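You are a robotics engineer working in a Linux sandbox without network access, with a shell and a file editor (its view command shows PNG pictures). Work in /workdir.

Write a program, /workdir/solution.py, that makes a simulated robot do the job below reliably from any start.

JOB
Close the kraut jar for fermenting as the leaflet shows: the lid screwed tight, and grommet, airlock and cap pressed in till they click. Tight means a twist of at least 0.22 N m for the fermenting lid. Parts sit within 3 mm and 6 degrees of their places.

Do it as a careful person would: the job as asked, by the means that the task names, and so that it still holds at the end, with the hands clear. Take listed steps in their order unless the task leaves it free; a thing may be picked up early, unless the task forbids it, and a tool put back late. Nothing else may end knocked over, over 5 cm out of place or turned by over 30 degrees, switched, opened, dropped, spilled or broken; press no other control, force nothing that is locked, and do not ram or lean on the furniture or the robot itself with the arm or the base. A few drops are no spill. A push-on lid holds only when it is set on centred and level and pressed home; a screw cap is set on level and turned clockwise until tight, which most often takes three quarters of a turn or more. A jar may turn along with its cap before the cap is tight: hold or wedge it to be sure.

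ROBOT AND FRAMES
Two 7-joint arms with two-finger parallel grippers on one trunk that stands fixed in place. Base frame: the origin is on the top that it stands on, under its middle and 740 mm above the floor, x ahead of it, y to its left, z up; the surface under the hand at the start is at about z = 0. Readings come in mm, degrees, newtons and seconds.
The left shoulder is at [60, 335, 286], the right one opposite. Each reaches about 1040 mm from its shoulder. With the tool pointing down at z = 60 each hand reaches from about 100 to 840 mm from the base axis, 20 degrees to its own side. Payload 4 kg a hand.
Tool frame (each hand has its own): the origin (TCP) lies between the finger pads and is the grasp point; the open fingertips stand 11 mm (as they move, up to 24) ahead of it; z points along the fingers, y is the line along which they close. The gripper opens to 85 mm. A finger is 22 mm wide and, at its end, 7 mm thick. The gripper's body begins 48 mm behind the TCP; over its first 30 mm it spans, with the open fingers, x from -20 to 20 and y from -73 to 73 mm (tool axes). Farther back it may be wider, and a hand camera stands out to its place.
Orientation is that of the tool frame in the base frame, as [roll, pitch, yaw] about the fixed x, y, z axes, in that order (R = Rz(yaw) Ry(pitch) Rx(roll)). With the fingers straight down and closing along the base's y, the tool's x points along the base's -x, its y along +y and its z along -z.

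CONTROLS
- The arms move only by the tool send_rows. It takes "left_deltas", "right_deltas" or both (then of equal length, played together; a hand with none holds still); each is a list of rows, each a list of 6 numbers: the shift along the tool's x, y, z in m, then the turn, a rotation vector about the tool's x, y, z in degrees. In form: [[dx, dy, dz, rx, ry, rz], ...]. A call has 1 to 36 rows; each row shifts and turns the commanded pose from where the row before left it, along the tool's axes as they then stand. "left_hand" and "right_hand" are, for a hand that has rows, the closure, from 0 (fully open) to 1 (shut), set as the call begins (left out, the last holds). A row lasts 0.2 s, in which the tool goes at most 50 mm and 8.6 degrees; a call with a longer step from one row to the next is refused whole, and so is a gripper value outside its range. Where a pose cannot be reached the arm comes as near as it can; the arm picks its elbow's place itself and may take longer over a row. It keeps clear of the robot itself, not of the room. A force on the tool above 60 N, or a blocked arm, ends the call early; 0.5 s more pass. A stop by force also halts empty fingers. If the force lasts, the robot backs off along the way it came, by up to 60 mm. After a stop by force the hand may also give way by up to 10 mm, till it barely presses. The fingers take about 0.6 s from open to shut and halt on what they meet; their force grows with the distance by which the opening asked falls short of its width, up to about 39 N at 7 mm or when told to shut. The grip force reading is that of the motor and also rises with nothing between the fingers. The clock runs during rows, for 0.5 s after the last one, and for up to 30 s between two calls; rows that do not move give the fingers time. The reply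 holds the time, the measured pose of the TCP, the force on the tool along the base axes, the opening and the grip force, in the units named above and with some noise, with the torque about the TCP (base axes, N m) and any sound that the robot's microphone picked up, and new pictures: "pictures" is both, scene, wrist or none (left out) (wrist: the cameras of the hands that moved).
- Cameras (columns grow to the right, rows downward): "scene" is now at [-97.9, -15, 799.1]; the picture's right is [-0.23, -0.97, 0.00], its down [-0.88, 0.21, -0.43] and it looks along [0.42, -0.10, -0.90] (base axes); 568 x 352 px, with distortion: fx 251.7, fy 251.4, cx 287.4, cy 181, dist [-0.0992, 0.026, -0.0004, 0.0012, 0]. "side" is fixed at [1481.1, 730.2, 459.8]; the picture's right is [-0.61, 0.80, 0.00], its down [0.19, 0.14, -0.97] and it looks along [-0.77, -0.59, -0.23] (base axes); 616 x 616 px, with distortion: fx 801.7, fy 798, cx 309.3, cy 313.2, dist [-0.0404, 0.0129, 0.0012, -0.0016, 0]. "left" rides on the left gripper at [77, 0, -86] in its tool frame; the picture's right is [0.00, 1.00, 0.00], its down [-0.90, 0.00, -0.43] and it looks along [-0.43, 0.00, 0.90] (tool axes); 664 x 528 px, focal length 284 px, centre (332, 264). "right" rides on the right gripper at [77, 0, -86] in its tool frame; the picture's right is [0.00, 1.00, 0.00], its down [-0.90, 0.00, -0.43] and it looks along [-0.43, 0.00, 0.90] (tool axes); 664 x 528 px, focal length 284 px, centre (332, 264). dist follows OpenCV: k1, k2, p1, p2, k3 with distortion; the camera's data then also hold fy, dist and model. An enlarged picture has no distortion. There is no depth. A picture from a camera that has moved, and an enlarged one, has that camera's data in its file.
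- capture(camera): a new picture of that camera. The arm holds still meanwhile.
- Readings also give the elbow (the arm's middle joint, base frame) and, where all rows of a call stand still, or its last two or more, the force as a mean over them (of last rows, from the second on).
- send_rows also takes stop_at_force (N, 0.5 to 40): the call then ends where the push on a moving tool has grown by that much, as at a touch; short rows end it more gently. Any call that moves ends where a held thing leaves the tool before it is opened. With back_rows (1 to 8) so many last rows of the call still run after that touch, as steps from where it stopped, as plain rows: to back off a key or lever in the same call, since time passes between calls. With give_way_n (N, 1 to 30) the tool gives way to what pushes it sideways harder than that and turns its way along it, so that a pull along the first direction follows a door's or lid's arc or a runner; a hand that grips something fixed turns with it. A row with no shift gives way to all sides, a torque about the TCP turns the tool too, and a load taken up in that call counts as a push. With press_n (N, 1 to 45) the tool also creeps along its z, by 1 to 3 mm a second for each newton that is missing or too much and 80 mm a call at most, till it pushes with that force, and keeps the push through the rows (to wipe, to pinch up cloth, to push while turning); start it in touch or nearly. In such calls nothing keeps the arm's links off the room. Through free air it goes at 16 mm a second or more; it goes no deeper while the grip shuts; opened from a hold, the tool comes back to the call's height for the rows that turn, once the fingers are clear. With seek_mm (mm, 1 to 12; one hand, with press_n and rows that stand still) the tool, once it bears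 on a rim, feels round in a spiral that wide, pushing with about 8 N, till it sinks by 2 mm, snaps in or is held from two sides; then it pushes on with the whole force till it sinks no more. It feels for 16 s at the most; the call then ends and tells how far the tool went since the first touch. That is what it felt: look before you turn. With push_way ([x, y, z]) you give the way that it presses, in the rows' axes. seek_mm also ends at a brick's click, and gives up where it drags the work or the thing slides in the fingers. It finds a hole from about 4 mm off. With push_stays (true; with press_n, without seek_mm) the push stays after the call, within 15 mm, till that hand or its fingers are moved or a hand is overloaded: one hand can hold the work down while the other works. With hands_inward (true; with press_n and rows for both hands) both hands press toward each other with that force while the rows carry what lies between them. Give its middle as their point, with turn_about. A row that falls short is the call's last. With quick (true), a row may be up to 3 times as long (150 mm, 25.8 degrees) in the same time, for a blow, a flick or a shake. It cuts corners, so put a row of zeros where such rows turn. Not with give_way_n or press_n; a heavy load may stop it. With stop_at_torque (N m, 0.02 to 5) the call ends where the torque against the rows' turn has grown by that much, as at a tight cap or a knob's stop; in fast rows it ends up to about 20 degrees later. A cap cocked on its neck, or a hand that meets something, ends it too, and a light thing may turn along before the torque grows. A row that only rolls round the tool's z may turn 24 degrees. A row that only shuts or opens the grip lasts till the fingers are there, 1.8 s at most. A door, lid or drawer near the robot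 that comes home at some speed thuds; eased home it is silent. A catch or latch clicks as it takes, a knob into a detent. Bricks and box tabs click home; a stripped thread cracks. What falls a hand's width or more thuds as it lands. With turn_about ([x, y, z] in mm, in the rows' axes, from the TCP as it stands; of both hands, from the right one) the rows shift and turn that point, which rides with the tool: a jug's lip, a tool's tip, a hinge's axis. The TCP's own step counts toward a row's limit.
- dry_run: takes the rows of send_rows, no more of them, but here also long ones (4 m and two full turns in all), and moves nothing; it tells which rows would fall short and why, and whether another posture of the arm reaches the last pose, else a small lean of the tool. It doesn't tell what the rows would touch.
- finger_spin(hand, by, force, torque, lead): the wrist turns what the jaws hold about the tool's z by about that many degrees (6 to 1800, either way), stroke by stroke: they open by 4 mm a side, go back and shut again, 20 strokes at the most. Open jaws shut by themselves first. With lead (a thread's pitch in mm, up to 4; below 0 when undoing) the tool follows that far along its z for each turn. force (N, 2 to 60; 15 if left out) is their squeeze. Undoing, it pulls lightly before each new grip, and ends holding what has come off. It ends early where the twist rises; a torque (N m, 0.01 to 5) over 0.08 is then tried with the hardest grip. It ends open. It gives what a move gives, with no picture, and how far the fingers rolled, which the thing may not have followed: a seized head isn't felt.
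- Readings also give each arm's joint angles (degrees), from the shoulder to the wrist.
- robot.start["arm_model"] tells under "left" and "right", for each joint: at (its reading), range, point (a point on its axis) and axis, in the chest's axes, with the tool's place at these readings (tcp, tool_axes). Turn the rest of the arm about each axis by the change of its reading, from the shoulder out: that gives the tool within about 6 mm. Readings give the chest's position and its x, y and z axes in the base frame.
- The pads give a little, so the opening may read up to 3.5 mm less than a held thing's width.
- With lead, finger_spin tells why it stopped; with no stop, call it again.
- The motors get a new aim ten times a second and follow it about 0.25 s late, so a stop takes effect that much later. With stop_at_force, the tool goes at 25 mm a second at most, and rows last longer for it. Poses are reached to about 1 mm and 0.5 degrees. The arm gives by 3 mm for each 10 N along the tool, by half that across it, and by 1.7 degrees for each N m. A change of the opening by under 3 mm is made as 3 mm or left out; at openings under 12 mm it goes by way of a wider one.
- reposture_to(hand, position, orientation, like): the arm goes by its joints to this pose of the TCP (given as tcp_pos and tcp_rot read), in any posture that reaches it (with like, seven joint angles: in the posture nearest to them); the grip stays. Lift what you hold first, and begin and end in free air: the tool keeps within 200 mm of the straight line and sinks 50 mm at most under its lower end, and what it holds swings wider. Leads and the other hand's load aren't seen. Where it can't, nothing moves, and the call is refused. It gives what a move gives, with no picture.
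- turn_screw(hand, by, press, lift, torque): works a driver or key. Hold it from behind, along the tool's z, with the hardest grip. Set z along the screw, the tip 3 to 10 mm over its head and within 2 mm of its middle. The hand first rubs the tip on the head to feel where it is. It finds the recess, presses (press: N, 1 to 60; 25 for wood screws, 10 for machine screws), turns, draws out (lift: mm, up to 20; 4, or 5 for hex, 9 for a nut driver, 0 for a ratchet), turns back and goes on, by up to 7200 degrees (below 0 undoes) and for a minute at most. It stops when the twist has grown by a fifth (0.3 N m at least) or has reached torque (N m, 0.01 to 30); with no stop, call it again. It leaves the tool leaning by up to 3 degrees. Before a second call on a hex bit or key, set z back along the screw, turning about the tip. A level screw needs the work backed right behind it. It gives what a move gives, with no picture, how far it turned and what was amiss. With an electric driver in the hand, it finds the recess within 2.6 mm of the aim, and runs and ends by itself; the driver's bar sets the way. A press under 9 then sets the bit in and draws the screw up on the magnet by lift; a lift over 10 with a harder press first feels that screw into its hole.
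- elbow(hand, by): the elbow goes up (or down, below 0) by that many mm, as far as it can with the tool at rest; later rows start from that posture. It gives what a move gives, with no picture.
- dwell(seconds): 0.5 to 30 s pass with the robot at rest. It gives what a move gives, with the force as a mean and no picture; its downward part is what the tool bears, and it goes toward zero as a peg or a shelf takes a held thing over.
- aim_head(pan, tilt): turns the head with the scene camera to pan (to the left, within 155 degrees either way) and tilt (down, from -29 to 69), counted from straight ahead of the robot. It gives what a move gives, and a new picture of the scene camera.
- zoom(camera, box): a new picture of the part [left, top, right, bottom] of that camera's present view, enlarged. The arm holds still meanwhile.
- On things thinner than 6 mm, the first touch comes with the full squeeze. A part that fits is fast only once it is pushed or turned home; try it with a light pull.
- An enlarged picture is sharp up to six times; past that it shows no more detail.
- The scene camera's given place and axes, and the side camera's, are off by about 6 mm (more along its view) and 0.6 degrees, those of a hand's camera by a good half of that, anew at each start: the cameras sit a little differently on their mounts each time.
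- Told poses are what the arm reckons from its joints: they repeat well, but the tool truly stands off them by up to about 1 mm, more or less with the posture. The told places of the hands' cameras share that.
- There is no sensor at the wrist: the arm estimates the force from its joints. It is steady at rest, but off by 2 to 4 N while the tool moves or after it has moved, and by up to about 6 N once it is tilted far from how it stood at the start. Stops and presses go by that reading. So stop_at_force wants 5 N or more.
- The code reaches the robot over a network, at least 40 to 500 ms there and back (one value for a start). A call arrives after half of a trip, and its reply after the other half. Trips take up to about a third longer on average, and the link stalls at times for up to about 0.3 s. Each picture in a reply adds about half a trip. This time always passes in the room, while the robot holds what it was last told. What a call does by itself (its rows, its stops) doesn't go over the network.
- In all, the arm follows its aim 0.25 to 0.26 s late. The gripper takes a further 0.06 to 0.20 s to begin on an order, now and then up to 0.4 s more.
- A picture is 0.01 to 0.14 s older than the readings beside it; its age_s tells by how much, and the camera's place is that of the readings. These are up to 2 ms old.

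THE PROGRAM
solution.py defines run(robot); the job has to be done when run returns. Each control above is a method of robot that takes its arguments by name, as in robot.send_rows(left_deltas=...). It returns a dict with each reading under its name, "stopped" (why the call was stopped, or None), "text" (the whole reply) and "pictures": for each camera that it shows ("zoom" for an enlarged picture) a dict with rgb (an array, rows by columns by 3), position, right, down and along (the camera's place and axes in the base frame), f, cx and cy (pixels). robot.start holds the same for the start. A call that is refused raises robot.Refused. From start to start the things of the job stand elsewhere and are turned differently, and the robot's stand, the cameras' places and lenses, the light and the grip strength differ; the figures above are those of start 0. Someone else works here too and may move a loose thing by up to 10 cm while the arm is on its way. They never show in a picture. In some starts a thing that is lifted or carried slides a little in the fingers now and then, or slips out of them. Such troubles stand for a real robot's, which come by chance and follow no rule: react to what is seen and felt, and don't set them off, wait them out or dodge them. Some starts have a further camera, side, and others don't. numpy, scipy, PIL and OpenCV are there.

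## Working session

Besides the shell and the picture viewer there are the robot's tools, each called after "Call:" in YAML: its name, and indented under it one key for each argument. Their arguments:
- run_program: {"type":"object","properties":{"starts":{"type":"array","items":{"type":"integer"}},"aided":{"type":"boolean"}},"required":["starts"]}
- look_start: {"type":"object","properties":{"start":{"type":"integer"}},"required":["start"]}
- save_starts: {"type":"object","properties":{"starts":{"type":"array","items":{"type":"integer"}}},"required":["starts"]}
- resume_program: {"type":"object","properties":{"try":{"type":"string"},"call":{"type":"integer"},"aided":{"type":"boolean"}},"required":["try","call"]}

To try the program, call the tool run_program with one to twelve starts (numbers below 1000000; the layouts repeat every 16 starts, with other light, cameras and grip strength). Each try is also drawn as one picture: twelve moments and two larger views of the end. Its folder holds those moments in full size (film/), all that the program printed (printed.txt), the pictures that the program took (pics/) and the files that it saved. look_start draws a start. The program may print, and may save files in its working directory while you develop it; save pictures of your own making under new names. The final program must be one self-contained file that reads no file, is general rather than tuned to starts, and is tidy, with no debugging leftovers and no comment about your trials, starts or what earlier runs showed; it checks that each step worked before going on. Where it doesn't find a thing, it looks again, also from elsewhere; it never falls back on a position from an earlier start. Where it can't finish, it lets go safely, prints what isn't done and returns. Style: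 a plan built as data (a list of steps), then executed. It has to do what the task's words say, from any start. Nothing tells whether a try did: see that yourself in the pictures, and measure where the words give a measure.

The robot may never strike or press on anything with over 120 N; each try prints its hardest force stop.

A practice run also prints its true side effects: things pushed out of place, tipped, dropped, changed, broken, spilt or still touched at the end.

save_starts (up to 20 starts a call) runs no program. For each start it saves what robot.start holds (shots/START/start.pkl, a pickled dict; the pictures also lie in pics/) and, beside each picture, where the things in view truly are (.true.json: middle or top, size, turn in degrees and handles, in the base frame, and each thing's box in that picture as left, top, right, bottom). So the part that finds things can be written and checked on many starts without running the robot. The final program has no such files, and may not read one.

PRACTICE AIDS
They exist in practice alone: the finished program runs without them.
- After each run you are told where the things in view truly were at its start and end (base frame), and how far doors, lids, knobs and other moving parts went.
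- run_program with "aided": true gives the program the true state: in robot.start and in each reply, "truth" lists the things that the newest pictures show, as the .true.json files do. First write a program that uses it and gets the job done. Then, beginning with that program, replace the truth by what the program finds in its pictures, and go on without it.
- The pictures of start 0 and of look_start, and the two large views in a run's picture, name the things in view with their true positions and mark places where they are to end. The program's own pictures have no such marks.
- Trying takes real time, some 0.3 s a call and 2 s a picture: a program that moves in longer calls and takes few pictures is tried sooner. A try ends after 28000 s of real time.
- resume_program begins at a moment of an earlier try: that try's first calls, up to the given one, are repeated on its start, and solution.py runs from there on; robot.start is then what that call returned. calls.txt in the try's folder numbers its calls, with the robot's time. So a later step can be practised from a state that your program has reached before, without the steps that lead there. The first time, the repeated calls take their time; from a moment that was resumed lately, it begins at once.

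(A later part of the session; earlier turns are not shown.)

```bash
cd /workdir; ls dev runs/037* ; wc -l dev/p*.py
```

```text
dev:
base.py
build.sh
cal01.pkl
calls.py
chk.py
draw.py
e1.py
e2.py
e3.py
e4.py
e4h.py
e5.py
ed.py
gaps.py
hdr.py
log_jar0.pkl
log_parts0.pkl
mkprobe.py
mont.py
p0_head.py
p1_geom.py
p2_shapes.py
p2b_parts.py
p3_view.py
p4_find.py
p5_arm.py
p6_room.py
p7_crew.py
p8_job.py
pics.py
refs.py
replay.py
show.py
t1.py
t10.py
t2.py
t3.py
t4.py
t5.py
t6.py
t7.py
t8.py
t9.py
trace.py
util.py
views.py
wide0.pkl
wide1.pkl
wide18.pkl
wide20.pkl
wide35.pkl
wide9.pkl

runs/037_start103:
calls.txt
film
film.png
pics
printed.txt
rec.pkl
solution.py
trace.txt

runs/037_start104:
calls.txt
film
film.png
pics
printed.txt
rec.pkl
solution.py
trace.txt

runs/037_start106:
calls.txt
film
film.png
pics
printed.txt
rec.pkl
solution.py
trace.txt

runs/037_start112:
calls.txt
film
film.png
pics
printed.txt
rec.pkl
solution.py
trace.txt

runs/037_start113:
calls.txt
film
film.png
pics
printed.txt
rec.pkl
solution.py
trace.txt

runs/037_start114:
calls.txt
film
film.png
pics
printed.txt
rec.pkl
solution.py
trace.txt

runs/037_start115:
calls.txt
film
film.png
pics
printed.txt
rec.pkl
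solution.py
trace.txt

runs/037_start116:
calls.txt
film
film.png
pics
printed.txt
rec.pkl
solution.py
trace.txt

runs/037_start98:
calls.txt
film
film.png
pics
printed.txt
rec.pkl
solution.py
trace.txt

runs/037_start99:
calls.txt
film
film.png
pics
printed.txt
rec.pkl
solution.py
trace.txt
   17 dev/p0_head.py
   88 dev/p1_geom.py
  132 dev/p2_shapes.py
   56 dev/p2b_parts.py
  255 dev/p3_view.py
  224 dev/p4_find.py
  206 dev/p5_arm.py
  290 dev/p6_room.py
  222 dev/p7_crew.py
  373 dev/p8_job.py
    6 dev/pics.py
 1869 total
```

```bash
cd /workdir/dev; cat p8_job.py
```

```text
# ----------------------------------------------------------------------------- the job

@dataclass(frozen=True)
class Step:
    """One picture of the leaflet: a part goes onto another. The heights are those of the part's underside."""

    part: Thing
    onto: Thing
    mouth: float              # the top of all that is already on the jar
    rests: float              # where the part comes to rest by itself
    home: float               # where it has to end
    fasten: Callable = None   # what brings it from the one to the other
    tips_above: float = 0.0   # the fingertips stay above this, and the part drops the rest of the way
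    press_gap: float = 0.0    # the opening with which the fingertips press on its top
    clicks: bool = False
    seek: float = 0.0         # how widely it may feel about for its hole
    play: float = 4.0         # how far off the axis it may end
    stray: float = 4.0        # farther off than this, it is taken up and put on again


class Job(Crew):
    """Carries out steps: each round it does whatever the state of the part calls for."""

    ROUNDS = 30
    ATTEMPTS = 4

    def __init__(self, robot):
        super().__init__(robot)
        self.last_seen, self.misses, self.dead_ends, self.attempts, self.checked, self.fast = {}, 0, 0, 0, False, False

    def carry_out(self, step):
        self.link.clicks, self.dead_ends, self.attempts, self.checked, self.fast = 0, 0, 0, False, False
        for _ in range(self.ROUNDS):
            try:
                if self.advance(step):
                    return True
            except (Setback, self.refusal) as setback:
                print(f"{step.part.name}: {setback}")
                self.withdraw(step)
        return False

    def advance(self, step):
        part, room = step.part, self.room
        if self.active.part is part:
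            self.deliver(self.active, step)
        elif part not in room.where:
            self.search(part, self.last_seen.get(part, room.where[JAR].p))
        elif part not in room.stack:
            self.take(step)
        elif not self.checked:
            self.check_seat(step)
        elif self.is_home(step):
            return True
        elif self.attempts == self.ATTEMPTS:
            raise Stuck(f"the {part.name} does not go home")
        else:
            self.attempts, self.checked = self.attempts + 1, False
            step.fasten(self, step)
        return False

    def withdraw(self, step):
        """After a setback: bring the hand back into free air, and mark where a lost part left it."""
        arm, part = self.active, step.part
        try:
            if arm.part is None and part not in self.room.where and part not in self.last_seen:
                self.last_seen[part] = arm.pose.p
                if np.linalg.norm((arm.pose.p - self.room.where[JAR].p)[:2]) < 110:
                    self.expect_on_jar(step)
            if arm.part is None and arm.way_out is not None:
                arm.open_to(max(arm.gap, part.grip.width) + 6)
            arm.back_out()
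        except (Setback, self.refusal) as setback:
            print(f"{part.name}: {setback}")

    def expect_on_jar(self, step):
        self.room.where[step.part] = Pose(vec(*self.room.where[step.onto].p[:2], step.rests))
        self.room.stack.append(step.part)
        self.checked, self.fast = False, False

    # ---- taking

    @staticmethod
    def ready_to_put(part, held, allowance=0.0):
        """Whether a part that is held like this can go onto the jar."""
        return angle_between(held.z, -UP) < (92 if part is CUP else 18) + allowance

    def lowest(self, step, held):
        """How low the part's underside is carried."""
        tips = held.local([(x, 0, tip_reach(step.part.grip.width)) for x in (-11, 11)])[:, 2].min()
        return max(step.home - 3, step.tips_above - tips)

    def way_to_jar(self, step, arm, start, held):
        lowest = self.lowest(step, held)
        goal = Pose(vec(*self.known(arm, JAR).p[:2], lowest))
        return way_to_put(self.room, arm, start, step.part, held, goal, step.mouth + 45 - lowest)

    def way_to_table(self, part, arm, start, held, tilt):
        hand_on_top = Pose(R=turn(-UP * bearing(held.R[2])))
        for drop, place in product((0, 6), free_places(self.room, arm, part)[:36:12]):
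            goal = (part.shape.resting(place, tilt) @ hand_on_top).shifted(UP * drop)
            reach = way_to_put(self.room, arm, start, part, held, goal, 70)
            if reach is not None:
                return reach
        return None

    def plan_take(self, step):
        """A grasp from which the part can go straight onto the jar, or else to a better place on the table."""
        part, room = step.part, self.room
        pose = room.where[part]
        slight, steep = ((0, 20, -20, 40, -40) if part is CUP else (0, 15, -15)), (0, 15, -15, 30, -30, 45, -45, 58, -58)
        options = [(slight, 18, None), (steep, 18, part.tilts[0]), (slight, 8, None), (steep, 8, part.tilts[0])]
        for leans, slack, tilt in options + [(steep, 12, 90)] * (90 in part.tilts):
            ways = []
            for reach in ways_to_take(room, part, pose, leans, slack):
                held = reach.tool.inverse() @ pose
                askew = 0 if tilt is None else abs(angle_between(held.z, -UP) - tilt)
                if self.ready_to_put(part, held) if tilt is None else askew < 62:
                    ways.append((reach.cost + askew, reach, held))
            for _, reach, held in sorted(ways, key=lambda way: way[0])[:8]:
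                arm, start = reach.arm, reach.posture
                if room.route(arm, arm.posture, start, hand_cloud(reach.opening)) and (
                        self.way_to_jar(step, arm, start, held) if tilt is None
                        else self.way_to_table(part, arm, start, held, tilt)):
                    return reach
        self.last_seen[part], self.dead_ends = room.where.pop(part).p, self.dead_ends + 1
        raise (Setback if self.dead_ends < 3 else Stuck)(f"there is no way to take the {part.name}")

    def take(self, step):
        part, room = step.part, self.room
        planned, reach = room.where[part], self.plan_take(step)
        arm = reach.arm
        arm.open_to(reach.opening)
        self.travel(reach)
        if self.measure(arm, part) <= 0.45:
            self.last_seen[part] = room.where.pop(part).p
            raise Setback("it is no longer where it was")
        pose = self.known(arm, part)
        change = room.where[part].carry(part.shape.middle) - planned.carry(part.shape.middle)
        if np.linalg.norm(change) > 6 or angle_between(pose.z, planned.z) > 8:
            return
        arm.way_out = pose @ planned.inverse() @ reach.hover
        arm.move(arm.way_out)
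        if arm.move(pose @ planned.inverse() @ reach.tool, pace=5, stop_at_force=8):
            arm.back_out()
            self.check_neighbours(arm, part)
            raise Setback("the fingers met something on the way down")
        arm.grip(part, pose)
        del room.where[part]
        self.misses = 0
        self.last_seen.pop(part, None)
        arm.back_out()

    def check_neighbours(self, arm, part):
        place = self.room.where[part].p
        near = [thing for thing in ON_TABLE if thing in self.room.where and thing not in self.room.stack
                and np.linalg.norm(self.room.where[thing].p - place) < 190]
        for thing in [thing for thing in near if self.measure(arm, thing) <= 0.45]:
            self.search(thing, self.room.where[thing].p)

    # ---- putting

    def on_axis(self, arm, step, height):
        """The tool pose, near the present one, that holds the part upright over its seat with its underside at a height."""
        R = turn_onto(arm.aim.R @ arm.held.z, UP) @ arm.aim.R
        return Pose(vec(*self.known(arm, step.onto).p[:2], height) - R @ arm.held.p, R)

    def deliver(self, arm, step):
        """Carry the held part over its seat and line it up there, till it stays put in the fingers."""
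        part = step.part
        ready = self.misses < 2 and self.ready_to_put(part, arm.held, 8)
        reach = ready and self.way_to_jar(step, arm, arm.posture, arm.held)
        if not reach:
            return self.set_down(arm)
        self.travel(reach)
        arm.way_out = reach.hover
        self.measure_in_hand(arm)
        if step.onto is not JAR and self.ready_to_put(part, arm.held, 8):
            over = self.on_axis(arm, step, step.mouth + 25)
            arm.move(over.shifted(-60 * unit(over.R[:, 0] * [1, 1, 0])) if over.z[2] < -0.8 else over)
            self.measure(arm, step.onto)
        for _ in range(3):
            if not self.ready_to_put(part, arm.held, 8):
                return arm.back_out()
            arm.way_out, before = self.on_axis(arm, step, step.mouth + 45), arm.held
            arm.move(self.on_axis(arm, step, step.mouth + 22))
            arm.move(self.on_axis(arm, step, step.mouth + 8), pace=5, stop_at_force=8)
            self.measure_in_hand(arm)
            if np.linalg.norm(arm.held.p - before.p) < 1.5 and angle_between(arm.held.z, before.z) < 2.5:
                break
        self.insert(arm, step)

    def insert(self, arm, step):
        """Lower the held part along the axis till it rests, push it on its way, and let go."""
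        def stands_high(by):
            return touched and (arm.pose @ arm.held).p[2] > max(lowest, step.rests) + by

        lowest = self.lowest(step, arm.held)
        arm.move(self.on_axis(arm, step, step.mouth + 6), pace=2, stop_at_force=8)
        touched = arm.move(self.on_axis(arm, step, lowest), pace=2, stop_at_force=6)
        for _ in range(3):
            if step.clicks and stands_high(2):
                arm.press(9, splay=0)
        if step.seek and stands_high(step.mouth - step.rests - 2.5):
            arm.press(9, splay=0, seek_mm=step.seek)
        if stands_high(4):
            self.misses += 1
            raise Setback("it stands on a rim")
        arm.let_go()
        self.expect_on_jar(step)
        arm.back_out()

    def set_down(self, arm):
        """Put the held part on a free place of the table, as near to upright as the hand can turn it."""
        part, shape = arm.part, arm.part.shape
        self.measure_in_hand(arm)
        for tilt in part.tilts:
            reach = self.way_to_table(part, arm, arm.posture, arm.held, tilt)
            if reach is not None:
                break
        else:
            raise Setback(f"there is no place for the {part.name}")
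        goal = reach.tool @ arm.held
        self.travel(reach)
        self.measure_in_hand(arm)
        R = turn_onto(reach.tool.R @ arm.held.z, goal.z) @ reach.tool.R
        tool = Pose(goal.p - R @ arm.held.p, R)
        arm.way_out = tool.shifted(UP * 70)
        arm.move(arm.way_out)
        if not arm.move(tool.shifted(UP * 12), pace=5, stop_at_force=8):
            arm.move(tool.shifted(-UP * 3), pace=2, stop_at_force=6)
        arm.let_go()
        self.learn(arm, part, shape.resting(goal.carry(shape.middle), tilt, bearing(goal.z)))
        arm.back_out()

    # ---- checking and making fast

    def misfit(self, step):
        """How far a part on the jar is off the axis, how much it leans, and how far its high side is above home."""
        pose, shape = self.room.where[step.part], step.part.shape
        aside = np.linalg.norm((pose.carry(shape.middle) - self.room.where[step.onto].p)[:2])
        return aside, angle_between(pose.z, UP), pose.p[2] + shape.radius * np.hypot(*pose.z[:2]) - step.home

    def check_seat(self, step):
        """Look at a part on the jar. If it is not there or not on its way home, it has to be fetched again."""
        part = step.part
        score = self.inspect(part, (step.home, step.mouth))
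        aside, lean, high = self.misfit(step)
        self.checked = True
        if part is not self.room.stack[-1]:
            return
        if score < 0.45:
            self.room.stack.remove(part)
            self.last_seen[part] = self.room.where.pop(part).p
            raise Setback("it is not on the jar")
        if not self.is_home(step) and (step.fasten is None or aside > step.stray or lean > 14):
            self.room.stack.remove(part)
            raise Setback(f"it sits {aside:.1f} mm off the middle, {lean:.0f} degrees askew and {high:.1f} mm high")

    def is_home(self, step):
        aside, lean, high = self.misfit(step)
        loose = step.rests == step.home
        held = self.link.clicks > 0 if step.clicks else self.fast or loose
        lenience = 0.3 * self.attempts
        return held and aside < step.play + lenience and lean < 4.5 and abs(high) < (7 if loose else 2.2) + lenience

    def hover_over(self, thing, tips, gap, dislike=lambda reach: abs(reach.posture[6])):
        """Bring the hand upright over a thing; gives the pose in which its tips are at a place beside its axis."""
        arm = self.active
        place = self.known(arm, thing).p * [1, 1, 0] + tips + UP * tip_reach(gap)
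        cloud, solids = hand_cloud(gap), self.room.solids(arm, self.room.stack)
        reaches = [self.room.reach(arm, Pose(place, hand_axes(yaw)), Pose(place + UP * 45, hand_axes(yaw)), cloud, solids)
                   for yaw in YAWS]
        reach = min(filter(None, reaches), default=None,
                    key=lambda r: r.cost + 0.1 * np.abs(r.posture - arm.posture).sum() + dislike(r))
        if reach is None:
            raise Setback(f"the {arm.side} hand does not get over the jar")
        self.travel(reach)
        arm.way_out = reach.hover
        return reach.tool

    def centre(self, step):
        """Shut the fingers over the jar's axis on the top of the stem, which draws the plate and its load there."""
        arm, room = self.active, self.room
        off = (room.where[PLATE].p - room.where[JAR].p) * [1, 1, 0]
        tool = self.hover_over(JAR, UP * (step.home + 33), 12, lambda reach: 300 * abs(unit(off) @ reach.tool.R[:, 0]))
        opening = 17 + 2 * np.linalg.norm(off)
        arm.open_to(opening)
        if arm.move(tool, pace=5, stop_at_force=8):
            raise Setback("the fingers met something on the way down")
        arm.open_to(10)
        arm.open_to(opening)
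        for thing in {PLATE, WEIGHT} & set(room.stack):
            room.where[thing] = room.where[thing].shifted(-off)
        arm.back_out()

    def press_home(self, step):
        """Press on the part's top with the fingertips, harder step by step; on a leaning ring, on its high side."""
        arm, part = self.active, step.part
        top, axis = step.home + part.shape.height, self.room.where[part].z
        lopsided = part.grip.beside > 0 and angle_between(axis, UP) > 2.2
        gap, aside = (0.0, -part.grip.beside * unit(axis * [1, 1, 0])) if lopsided else (step.press_gap, 0.0)
        tool = self.hover_over(part, aside + UP * top, gap)
        arm.open_to(gap)
        if not arm.move(tool.shifted(UP * (step.rests - step.home + 8)), pace=5, stop_at_force=8):
            arm.move(tool.shifted(-UP * 2), pace=2, stop_at_force=8)
        high = np.inf
        for force in range(9, 46, 4 if step.clicks else 9):
            arm.press(force)
            was_down, high = high < 1, arm.pose.p[2] - tip_reach(arm.gap) - top
            if self.link.clicks > 0 if step.clicks else was_down:
                break
        self.room.where[part].p[2], self.fast = step.home + max(high, 0), high < 2.5 and not lopsided
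        for lighter in (0.6 * force, 6):
            arm.press(lighter)
        arm.back_out()

    def screw_tight(self, step):
        """Take the lid by its knob and turn it clockwise till the twist is well over what is asked."""
        arm, part = self.active, step.part
        knob = self.room.where[part].p[2] + part.grip.level - part.grip.bite
        tool = self.hover_over(part, UP * (knob + 1), part.grip.width)
        arm.open_to(part.grip.width + 14)
        if arm.move(tool, pace=5, stop_at_force=8):
            raise Setback("the fingers met something on the way down")
        for _ in range(3):
            reply = self.link.call("finger_spin", hand=arm.side, by=720, force=30, torque=0.45, lead=4)
            if reply["stopped"]:
                break
        arm.aim = arm.pose
        self.fast = "rose to the torque" in str(reply["stopped"])
        if self.fast:
            self.room.where[part].p[2] = step.home
        arm.way_out = arm.aim.shifted(UP * 50)
        arm.open_to(part.grip.width + 14)
        arm.back_out()

    def clear_hands(self):
        """Put down what is still held, and take both arms away from the work."""
        for arm in sorted(self.arms, key=lambda arm: arm is not self.active):
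            for action in ([self.set_down] if arm.part else []) + [self.park]:
                try:
                    action(arm)
                except (Setback, self.refusal) as setback:
                    print(setback)


SEAT_PLATE = Step(PLATE, JAR, mouth=135, rests=85, home=85, fasten=Job.centre, play=1.2, stray=12)
PLAN = [
    SEAT_PLATE,
    Step(WEIGHT, PLATE, mouth=135, rests=89, home=89, tips_above=131, play=14),
    SEAT_PLATE,  # the weight may shift the plate as it lands
    Step(SEAL, JAR, mouth=135, rests=132.5, home=126, fasten=Job.press_home, press_gap=67),
    SEAT_PLATE,  # and so may the press on the seal
    Step(LID, SEAL, mouth=138, rests=128, home=122, fasten=Job.screw_tight),
    Step(GROMMET, LID, mouth=160, rests=151, home=150, fasten=Job.press_home, tips_above=160.5, clicks=True, seek=4),
    Step(CUP, GROMMET, mouth=170, rests=151.5, home=150, fasten=Job.press_home, press_gap=25, clicks=True, seek=4),
    Step(BELL, CUP, mouth=220, rests=185, home=185, tips_above=222),
    Step(CAP, CUP, mouth=220, rests=211.5, home=210.5, fasten=Job.press_home, clicks=True),
]


def run(robot):
    job, left = Job(robot), list(PLAN)
    try:
        job.survey()
        while left and job.carry_out(left[0]):
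            print(f"the {left.pop(0).part.name} is in place")
    except (Setback, Stuck, robot.Refused) as trouble:
        print(trouble)
    job.clear_hands()
    print("not done: " + ", ".join(step.part.name for step in left) if left else "the jar is closed")
```

```bash
cd /workdir/dev; cat p7_crew.py; cat p5_arm.py
```

```text
# ----------------------------------------------------------------------------- getting about and looking

class Crew:
    """Both arms in their room: how they get about, and how they find and measure things."""

    def __init__(self, robot):
        self.link, self.refusal, self.head = Link(robot), robot.Refused, Mount()
        self.arms = [Arm(self.link, side) for side in ("right", "left")]
        self.room, self.active = Room(self.arms), self.arms[0]
        self.offsets = {arm: np.zeros(3) for arm in self.arms}

    def follow_route(self, arm, posture, tool=None):
        barred = []
        while len(barred) < 4:
            trip = (arm, arm.posture, posture, hand_cloud(arm.gap, arm.part, arm.held), [arm.part], barred)
            way = self.room.route(*trip) or self.room.route(*trip, margin=12)
            if way is None:
                break
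            for node in way:
                if not arm.swing(node, tool if node is posture else None):
                    barred.append((arm.posture, node))
                    break
            else:
                return
        raise Setback(f"the {arm.side} arm has no clear way")

    def park(self, arm):
        if np.abs(arm.posture - self.room.parking(arm)).max() > 5:
            arm.back_out()
            self.follow_route(arm, self.room.parking(arm))

    def travel(self, reach):
        """Bring an arm to a hover pose. Only one arm is out at a time."""
        if reach.arm is not self.active:
            self.park(self.active)
        self.active = reach.arm
        self.follow_route(reach.arm, reach.posture, reach.hover)

    def lookout(self, arm, place, yaw):
        tool = Pose(place, hand_axes(yaw))
        return self.room.reach(arm, tool, tool, hand_cloud(85), self.room.solids(arm), least=20)

    def tour(self, place, count, arms=None, target=None):
        """Take an arm to up to count lookouts over a place, each turned well away from the others
        and with a free sight of the target, if there is one."""
        inward = unit((self.room.where[JAR].p - place) * [1, 1, 0])
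        for shift in (0 * UP, UP * 60, inward * 80 + UP * 40, inward * 160 + UP * 80, inward * 260 + UP * 100):
            left = [reach for arm in arms or self.arms for yaw in YAWS[::2] if (reach := self.lookout(arm, place + shift, yaw))]
            left = [reach for reach in left if target is None or reach.sight(target, self.room.solids(reach.arm)) > 3]
            if left:
                break
        while left and count:
            reach = min(left, key=lambda r: r.cost + 0.1 * np.abs(r.posture - r.arm.posture).sum())
            left.remove(reach)
            if self.room.route(reach.arm, reach.arm.posture, reach.posture, hand_cloud(85)):
                self.travel(reach)
                yield reach.arm
                left = [r for r in left if r.arm is reach.arm and angle_between(r.tool.R[:, 0], reach.tool.R[:, 0]) > 85]
                count -= 1

    def look_from_head(self, pan):
        return View(self.link.call("aim_head", pan=pan, tilt=58)["pictures"]["scene"], self.head)

    def round_the_jar(self, arm, height, turns):
        """Take an arm over the jar, with its camera at these turns from the arm's own direction."""
        jar = self.room.where[JAR].p
        for extra in turns:
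            for change in (0, 25, -25):
                reach = self.lookout(arm, jar + UP * height, bearing(jar - arm.chain.shoulder) + extra + change)
                if reach is not None and self.room.route(arm, arm.posture, reach.posture, hand_cloud(85)):
                    self.travel(reach)
                    yield
                    break

    def survey(self):
        """Find the jar, the leaflet and the parts, and learn how each hand's camera sits."""
        room = self.room
        for arm in self.arms:
            arm.swing(room.aloft(arm, 470, 20))  # the elbow goes inward first, clear of what is beside the robot
            room.marks.append(arm.pose.p[:2])
            arm.swing(room.parking(arm))
            arm.look()
        overviews, wide, close = [], [], {arm: [] for arm in self.arms}
        for pan in (0, -40, 40):
            overviews.append(self.look_from_head(pan))
            jar = jar_place(overviews[-1:])
            if jar is not None:
                break
        else:
            jar = jar_place([arm.last_view for arm in self.arms])
        if jar is None:
            raise Stuck("the jar is not to be seen")
        room.note(JAR, Pose(jar))
        for arm in self.arms:
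            wide += [arm.look() for _ in self.round_the_jar(arm, 380, (-135, -45, 45, 135))]
        room.note(JAR, Pose(jar_place(wide + overviews)))
        leaflet = find_leaflet(overviews + wide, room.where[JAR].p)
        leaflet = leaflet or find_leaflet([self.look_from_head(pan) for pan in (-40, 40)] + wide, room.where[JAR].p)
        if leaflet is not None:
            room.note(LEAFLET, leaflet)
        for arm in self.arms[::-1]:
            for _ in self.round_the_jar(arm, 220, (135, 15, -105) if arm is self.arms[1] else (-105, 15, 135)):
                wide.append(arm.look())
                close[arm].append(arm.look_closely(room.where[JAR].p + UP * 100, 80))
        self.take_stock(wide, close)

    def take_stock(self, wide, close):
        room, groups = self.room, {}
        for thing in ON_TABLE:
            found = [s for view in wide for s in sightings(view, thing, thing.tilts[:1], self.accounted(view, thing))]
            group = agreed(found, thing.shape)
            if len(group) >= 3:
                groups[thing] = group
                room.where[thing] = max(group, key=lambda s: s.score).pose
        jars = {}
        for arm in self.arms:
            calibrate(arm.mount, [(thing.shape, group) for thing, group in groups.items() if thing.tilts[0] == 0])
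            jars[arm] = fit_jar(close[arm], room.where[JAR].p)
        room.note(JAR, Pose(np.mean([jar.p for jar in jars.values()], 0), jars[self.arms[0]].R))
        self.offsets = {arm: jar.p - room.where[JAR].p for arm, jar in jars.items()}
        for thing, group in groups.items():
            room.note(thing, best_fit(thing, group)[1])

    def accounted(self, view, thing):
        """The mask of what other things, whose places are known, cover in a picture."""
        mask = np.zeros(view.rgb.shape[:2], np.uint8)
        for other, pose in self.room.where.items():
            if other is not thing:
                mask |= cv2.dilate(view.cover(other.shape, pose).astype(np.uint8), np.ones((5, 5) if other is LEAFLET else (1, 1)))
        return mask > 0

    def search(self, thing, near):
        """Look for a thing on the table from one lookout after another, the nearest first."""
        room = self.room
        room.where.pop(thing, None)
        self.active.open_to(85)
        grid = np.mgrid[150:800:210, -330:331:220, 0:1].reshape(3, -1).T.astype(float)
        grid = grid[room.beyond_known(grid) < 120]
        for place in [near * [1, 1, 0], *sorted(grid, key=lambda place: np.linalg.norm(place - near))]:
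            views = [arm.look() for arm in self.tour(place + UP * 290, 3)]
            found = [s for view in views for s in sightings(view, thing, thing.tilts, self.accounted(view, thing))]
            for _ in range(2):
                group = agreed(found, thing.shape)
                if group:
                    middle = group[0].pose.carry(thing.shape.middle)
                    if self.make_sure(thing, middle, group):
                        return
                    found = [s for s in found if np.linalg.norm(s.pose.carry(thing.shape.middle) - middle) > 22]
        raise Stuck(f"the {thing.name} is not to be found")

    def make_sure(self, thing, middle, hints):
        """Look at a hinted place from close by and from several sides, and note the thing if it rests there."""
        views = [arm.look_closely(middle, thing.shape.radius + 40) for arm in self.tour(middle + UP * 130, 3, target=middle)]
        found = [s for view in views
                 for s in sightings(view, thing, thing.tilts, self.accounted(view, thing), near=middle, within=40)]
        found = found or [Sighting(view, hint.pose, hint.score) for view in views for hint in hints]
        if found:
            score, pose = best_fit(thing, found)
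            if score > 0.55:
                self.room.note(thing, pose)
        return thing in self.room.where

    def known(self, arm, thing):
        """A thing's pose as this arm reckons it."""
        return self.room.where[thing].shifted(self.offsets[arm])

    def learn(self, arm, thing, pose):
        self.room.where[thing] = pose.shifted(-self.offsets[arm])

    def screens(self, arm, thing):
        """The things that may hide parts of a thing from this arm's camera."""
        place = self.room.where[thing].p
        near = [other for other, pose in self.room.where.items()
                if other not in (thing, LEAFLET, arm.part) and np.linalg.norm((pose.p - place)[:2]) < 130]
        in_hand = [(arm.part.shape, arm.pose @ arm.held)] if arm.part else []
        return [(other.shape, self.known(arm, other)) for other in near] + in_hand

    def measure(self, arm, thing):
        """Measure a thing anew from where the arm stands; tell how well the picture bears it out."""
        shape, pose, screens = thing.shape, self.known(arm, thing), self.screens(arm, thing)
        view = arm.look_closely(pose.carry(shape.middle), max(shape.radius, shape.height / 2) + 22)
        if pose.p[2] > 60:
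            pose = fit_raised([view], shape, pose, screens, play=0.3)
        else:
            pose = settle([view], shape, pose, 8, screens)
        score = match(view, thing, pose, screens)
        if score > 0.45:
            self.learn(arm, thing, pose)
        return score

    def measure_in_hand(self, arm):
        shape = arm.part.shape
        view = arm.look_closely((arm.pose @ arm.held).carry(shape.middle), max(shape.radius, shape.height / 2) + 18)
        score, held = fit_in_hand(view, arm.part, arm.held)
        if score > 0.5:
            arm.held = held
        return score

    def inspect(self, part, ledges):
        """Measure a part on the jar from two sides; tell how well the pictures bear it out. If it is not
        where it was put, it may stand aside on one of the ledges (heights)."""
        arm, shape = self.active, part.shape
        pose, screens = self.known(arm, part), self.screens(arm, part)
        arm.open_to(85)
        top = max(135, pose.p[2] + shape.height)
        views = [arm.look_closely(pose.carry(shape.middle), max(shape.radius, shape.height / 2) + 22)
                 for _ in self.tour(vec(*pose.p[:2], top + 60), 2, [arm])]
        if not views:
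            raise Setback(f"the {arm.side} hand does not get over the jar")
        fits, shaded = [], part is not self.room.stack[-1]
        for start, reach in [(pose, 5)] + [(Pose(vec(*pose.p[:2], z)), reach) for z in ledges for reach in (10, 28)]:
            fit = fit_raised(views, shape, start, screens, reach=reach)
            fits.append((np.mean([edge_support(view, shape, fit, screens) if shaded else match(view, part, fit, screens)
                                  for view in views]), fit))
            if fits[-1][0] > 0.68:
                break
        score, pose = max(fits, key=lambda fit: fit[0])
        if score > 0.45:
            self.learn(arm, part, pose)
        return score


# ----------------------------------------------------------------------------- the arms

class Setback(Exception):
    """Something did not work out, and the step has to be taken up again."""


class Stuck(Exception):
    """The job cannot be finished."""


class Chain:
    """The joints of one arm: where its links stand at given angles, and which angles reach a pose."""

    def __init__(self, model, chest):
        self.at, self.limits = np.array(model["at"]), np.array(model["range"])
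        self.points = chest.carry(model["point"])
        self.axes = np.array([chest.R @ unit(np.array(axis)) for axis in model["axis"]])
        self.tool = chest @ Pose(model["tcp"], np.array(model["tool_axes"]).T)
        points, axes, tools = self.place(np.zeros((1, 7)))
        self.signs = np.sign([axes[0, joint, 1 if joint % 2 else 2] for joint in range(7)])
        self.upright_tool = tools[0].R
        self.shoulder = vec(*points[0, 0, :2], points[0, 1, 2])
        self.upper, self.fore, self.hand = np.diff(np.r_[points[0, 1::2, 2], tools[0].p[2]])

    def place(self, postures):
        """For each posture: a point and the axis of every joint, and the tool's pose."""
        R, shift = np.tile(np.eye(3), (len(postures), 1, 1)), np.zeros((len(postures), 3))
        points, axes = [], []
        for point, axis, change in zip(self.points, self.axes, (np.asarray(postures) - self.at).T):
            points.append(R @ point + shift)
            axes.append(R @ axis)
            R = R @ Rotation.from_rotvec(np.outer(change, axis), degrees=True).as_matrix()
            shift = points[-1] - R @ point
        return np.stack(points, 1), np.stack(axes, 1), [Pose(*frame) @ self.tool for frame in zip(shift, R)]

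    def margin(self, posture):
        return float(np.minimum(posture - self.limits[:, 0], self.limits[:, 1] - posture).min())

    def solve(self, tool, swivel=0.0, like=np.zeros(7)):
        """Elbow-up angles for a tool pose, or None; swivel turns the upper arm out of the wrist's direction."""
        wrist = tool.p - tool.z * self.hand - self.shoulder
        first = wrap(bearing(wrist) + swivel)
        out = wrist @ heading(first)
        cosine = (wrist @ wrist + self.upper ** 2 - self.fore ** 2) / (2 * self.upper * np.hypot(out, wrist[2]))
        if abs(cosine) > 1:
            return None
        second = bearing((wrist[2], out)) - np.degrees(np.arccos(cosine))
        R = turn(UP * first) @ turn((0, second, 0))
        fore = R.T @ wrist - UP * self.upper
        third, fourth = bearing(fore), angle_between(UP, fore)
        rest = (R @ turn(UP * third) @ turn((0, fourth, 0))).T @ tool.R @ self.upright_tool.T
        fifth, sixth, seventh = bearing(rest[:, 2]), angle_between(UP, rest[:, 2]), bearing(rest[2] * [-1, 1, 0])
        postures = [wrap(vec(first, second, third, fourth, fifth + flip, sixth * side, seventh + flip)) * self.signs
                    for flip, side in ((0, 1), (180, -1))]
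        return min((q for q in postures if self.margin(q) > 4), key=lambda q: np.abs(q - like).sum(), default=None)

    def swivel(self, posture):
        wrist = self.place([posture])[0][0, 5] - self.shoulder
        return wrap(posture[0] * self.signs[0] - bearing(wrist))


class Link:
    """The robot with its newest readings. clicks counts the fits heard to snap home, less those heard to pop out."""

    def __init__(self, robot):
        self.robot, self.readings, self.clicks = robot, dict(robot.start), 0

    def call(self, control, **arguments):
        reply = getattr(self.robot, control)(**arguments)
        self.readings.update(reply)
        heard = str(reply.get("heard", ""))
        self.clicks += heard.count("snap") - heard.count("pop")
        return reply


class Arm:
    """One arm with its gripper and camera. aim is the pose last commanded, way_out the pose in free air that it
    went in from, and held the pose of the part in its fingers, in the tool frame."""

    STILL = [0.0] * 6
    GIVE = 0.6    # mm by which the aim lies deeper than the tool for each newton that it presses
    SPLAY = 0.25  # the share of a downward push that the yielding joints turn outward

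    def __init__(self, link, side):
        self.link, self.side, self.mount = link, side, Mount()
        chest = Pose(link.readings["chest position"], np.array(link.readings["chest axes"]).T)
        self.chain = Chain(link.readings["arm_model"][side], chest)
        self.aim, self.way_out, self.part, self.held, self.last_view = self.pose, None, None, None, None

    def reading(self, name):
        return np.array(self.link.readings[f"{self.side}_{name}"], float)

    @property
    def pose(self):
        return Pose(self.reading("tcp_pos"), Rotation.from_euler("xyz", self.reading("tcp_rot"), degrees=True).as_matrix())

    @property
    def posture(self):
        return self.reading("joint angles")

    @property
    def gap(self):
        return float(self.reading("finger_gap"))

    def still_holds(self):
        width = self.part.grip.width
        return self.reading("grip_force") > 2 and 0.4 * width < self.gap < width + 15

    def outcome(self, reply):
        """Why a call ended early, if it did. A lost part is a setback."""
        stopped = reply["stopped"]
        if stopped:
            self.aim = self.pose
        if self.part is not None and not self.still_holds():
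            part, self.part = self.part, None
            raise Setback(f"the {part.name} left the fingers")
        return stopped

    def send(self, rows, **options):
        return self.outcome(self.link.call("send_rows", **{f"{self.side}_deltas": rows}, **options))

    def rows_to(self, target, pace):
        step = self.aim.step_to(target)
        count = int(max(1, np.ceil(np.linalg.norm(step[:3]) / pace), np.ceil(np.linalg.norm(step[3:]) / 6)))
        frames = [self.aim.nudged(step * row / count).R for row in range(count)]
        return [np.r_[R.T @ step[:3] / 1000 / count, R.T @ step[3:] / count].tolist() for R in frames]

    def move(self, target, pace=30.0, stop_at_force=None):
        """Go straight to a pose. With stop_at_force, tell whether a touch ended the way."""
        options = {"stop_at_force": stop_at_force} if stop_at_force else {}
        for _ in range(8):
            rows, rest = self.rows_to(target, pace), self.aim.step_to(target)
            self.aim = self.aim.nudged(rest * min(1, 36 / len(rows)))
            stopped = self.send(rows[:36], **options)
            if stopped and stop_at_force and "as was asked" in stopped:
                return True
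            if stopped and "left the tool" not in stopped:
                raise Setback(f"the {self.side} arm was {stopped}")
            if not stopped and len(rows) <= 36:
                if stop_at_force or np.linalg.norm(self.pose.p - target.p) < 2.5:
                    return False
                self.aim = self.pose
        raise Setback(f"the {self.side} arm does not get on")

    def swing(self, posture, tool=None):
        """Go straight in the joints to a posture in free air, and tell whether the robot allowed it.
        Short hops keep it from taking ways of its own."""
        for stride in (35 if self.part else 60, 12):
            change = np.abs(posture - self.posture) * np.r_[np.ones(6), 0.7 if self.part else 0.2]
            hops = np.linspace(self.posture, posture, 2 + int(change.max() / stride))[1:]
            tools = self.chain.place(hops)[2]
            try:
                for hop, pose in zip(hops, tools[:-1] + [tool or tools[-1]]):
                    reply = self.link.call("reposture_to", hand=self.side, position=pose.p.tolist(),
                                           orientation=roll_pitch_yaw(pose.R), like=hop.tolist())
                    self.aim = pose
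                    stopped = self.outcome(reply)
                    if stopped and "left the tool" not in stopped:
                        raise Setback(f"the {self.side} arm was {stopped}")
                return True
            except self.link.robot.Refused:
                continue
        return False

    def open_to(self, gap):
        self.send([self.STILL], **{f"{self.side}_hand": float(np.clip(1 - gap / 85, 0, 1))})

    def grip(self, part, pose):
        """Shut the fingers on a part that rests at a pose; they draw it to their middle."""
        grip = part.grip
        self.open_to(0)
        if not grip.width - grip.squashes - 4.5 < self.gap < grip.width + 3:
            raise Setback(f"the fingers shut to {self.gap:.0f} mm and not on the {part.name}")
        held = self.pose.inverse() @ pose
        aside = held.carry(UP * grip.level)[1]
        self.part, self.held = part, held.shifted(vec(0, np.sign(aside) * grip.beside - aside, 0))

    def let_go(self):
        part, self.part = self.part, None
        self.open_to(max(self.gap, part.grip.width) + 10)

    def back_out(self):
        if self.way_out is not None:
            way_out, self.way_out = self.way_out, None
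            self.move(way_out)

    def press(self, force, splay=SPLAY, **options):
        """Push down with a force, which stays on until the next move. Aiming inward keeps side loads off the work."""
        way = unit(splay * unit((self.chain.shoulder - self.pose.p) * [1, 1, 0]) - UP)
        self.send([self.STILL] * 5, press_n=force, push_way=(way @ self.aim.R).tolist(), **options)
        self.aim = Pose(self.pose.p + way * self.GIVE * force, self.aim.R)

    def look(self):
        picture = self.link.call("capture", camera=self.side)["pictures"][self.side]
        self.last_view = View(picture, self.mount, self.pose, self.gap)
        return self.last_view

    def look_closely(self, point, radius):
        """An enlarged picture of what lies within a radius of a point."""
        wide, camera = self.last_view, self.pose @ self.last_view.tool.inverse() @ self.last_view.camera
        half = np.minimum(max(45, radius * wide.f / camera.local(point)[2]) / wide.size[1], 0.5) * wide.size
        middle = np.clip(wide.project(point, camera), half, wide.size - half)
        box = np.r_[middle - half, middle + half].round().astype(int).tolist()
        return View(self.link.call("zoom", camera=self.side, box=box)["pictures"]["zoom"], self.mount, self.pose, self.gap)
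```

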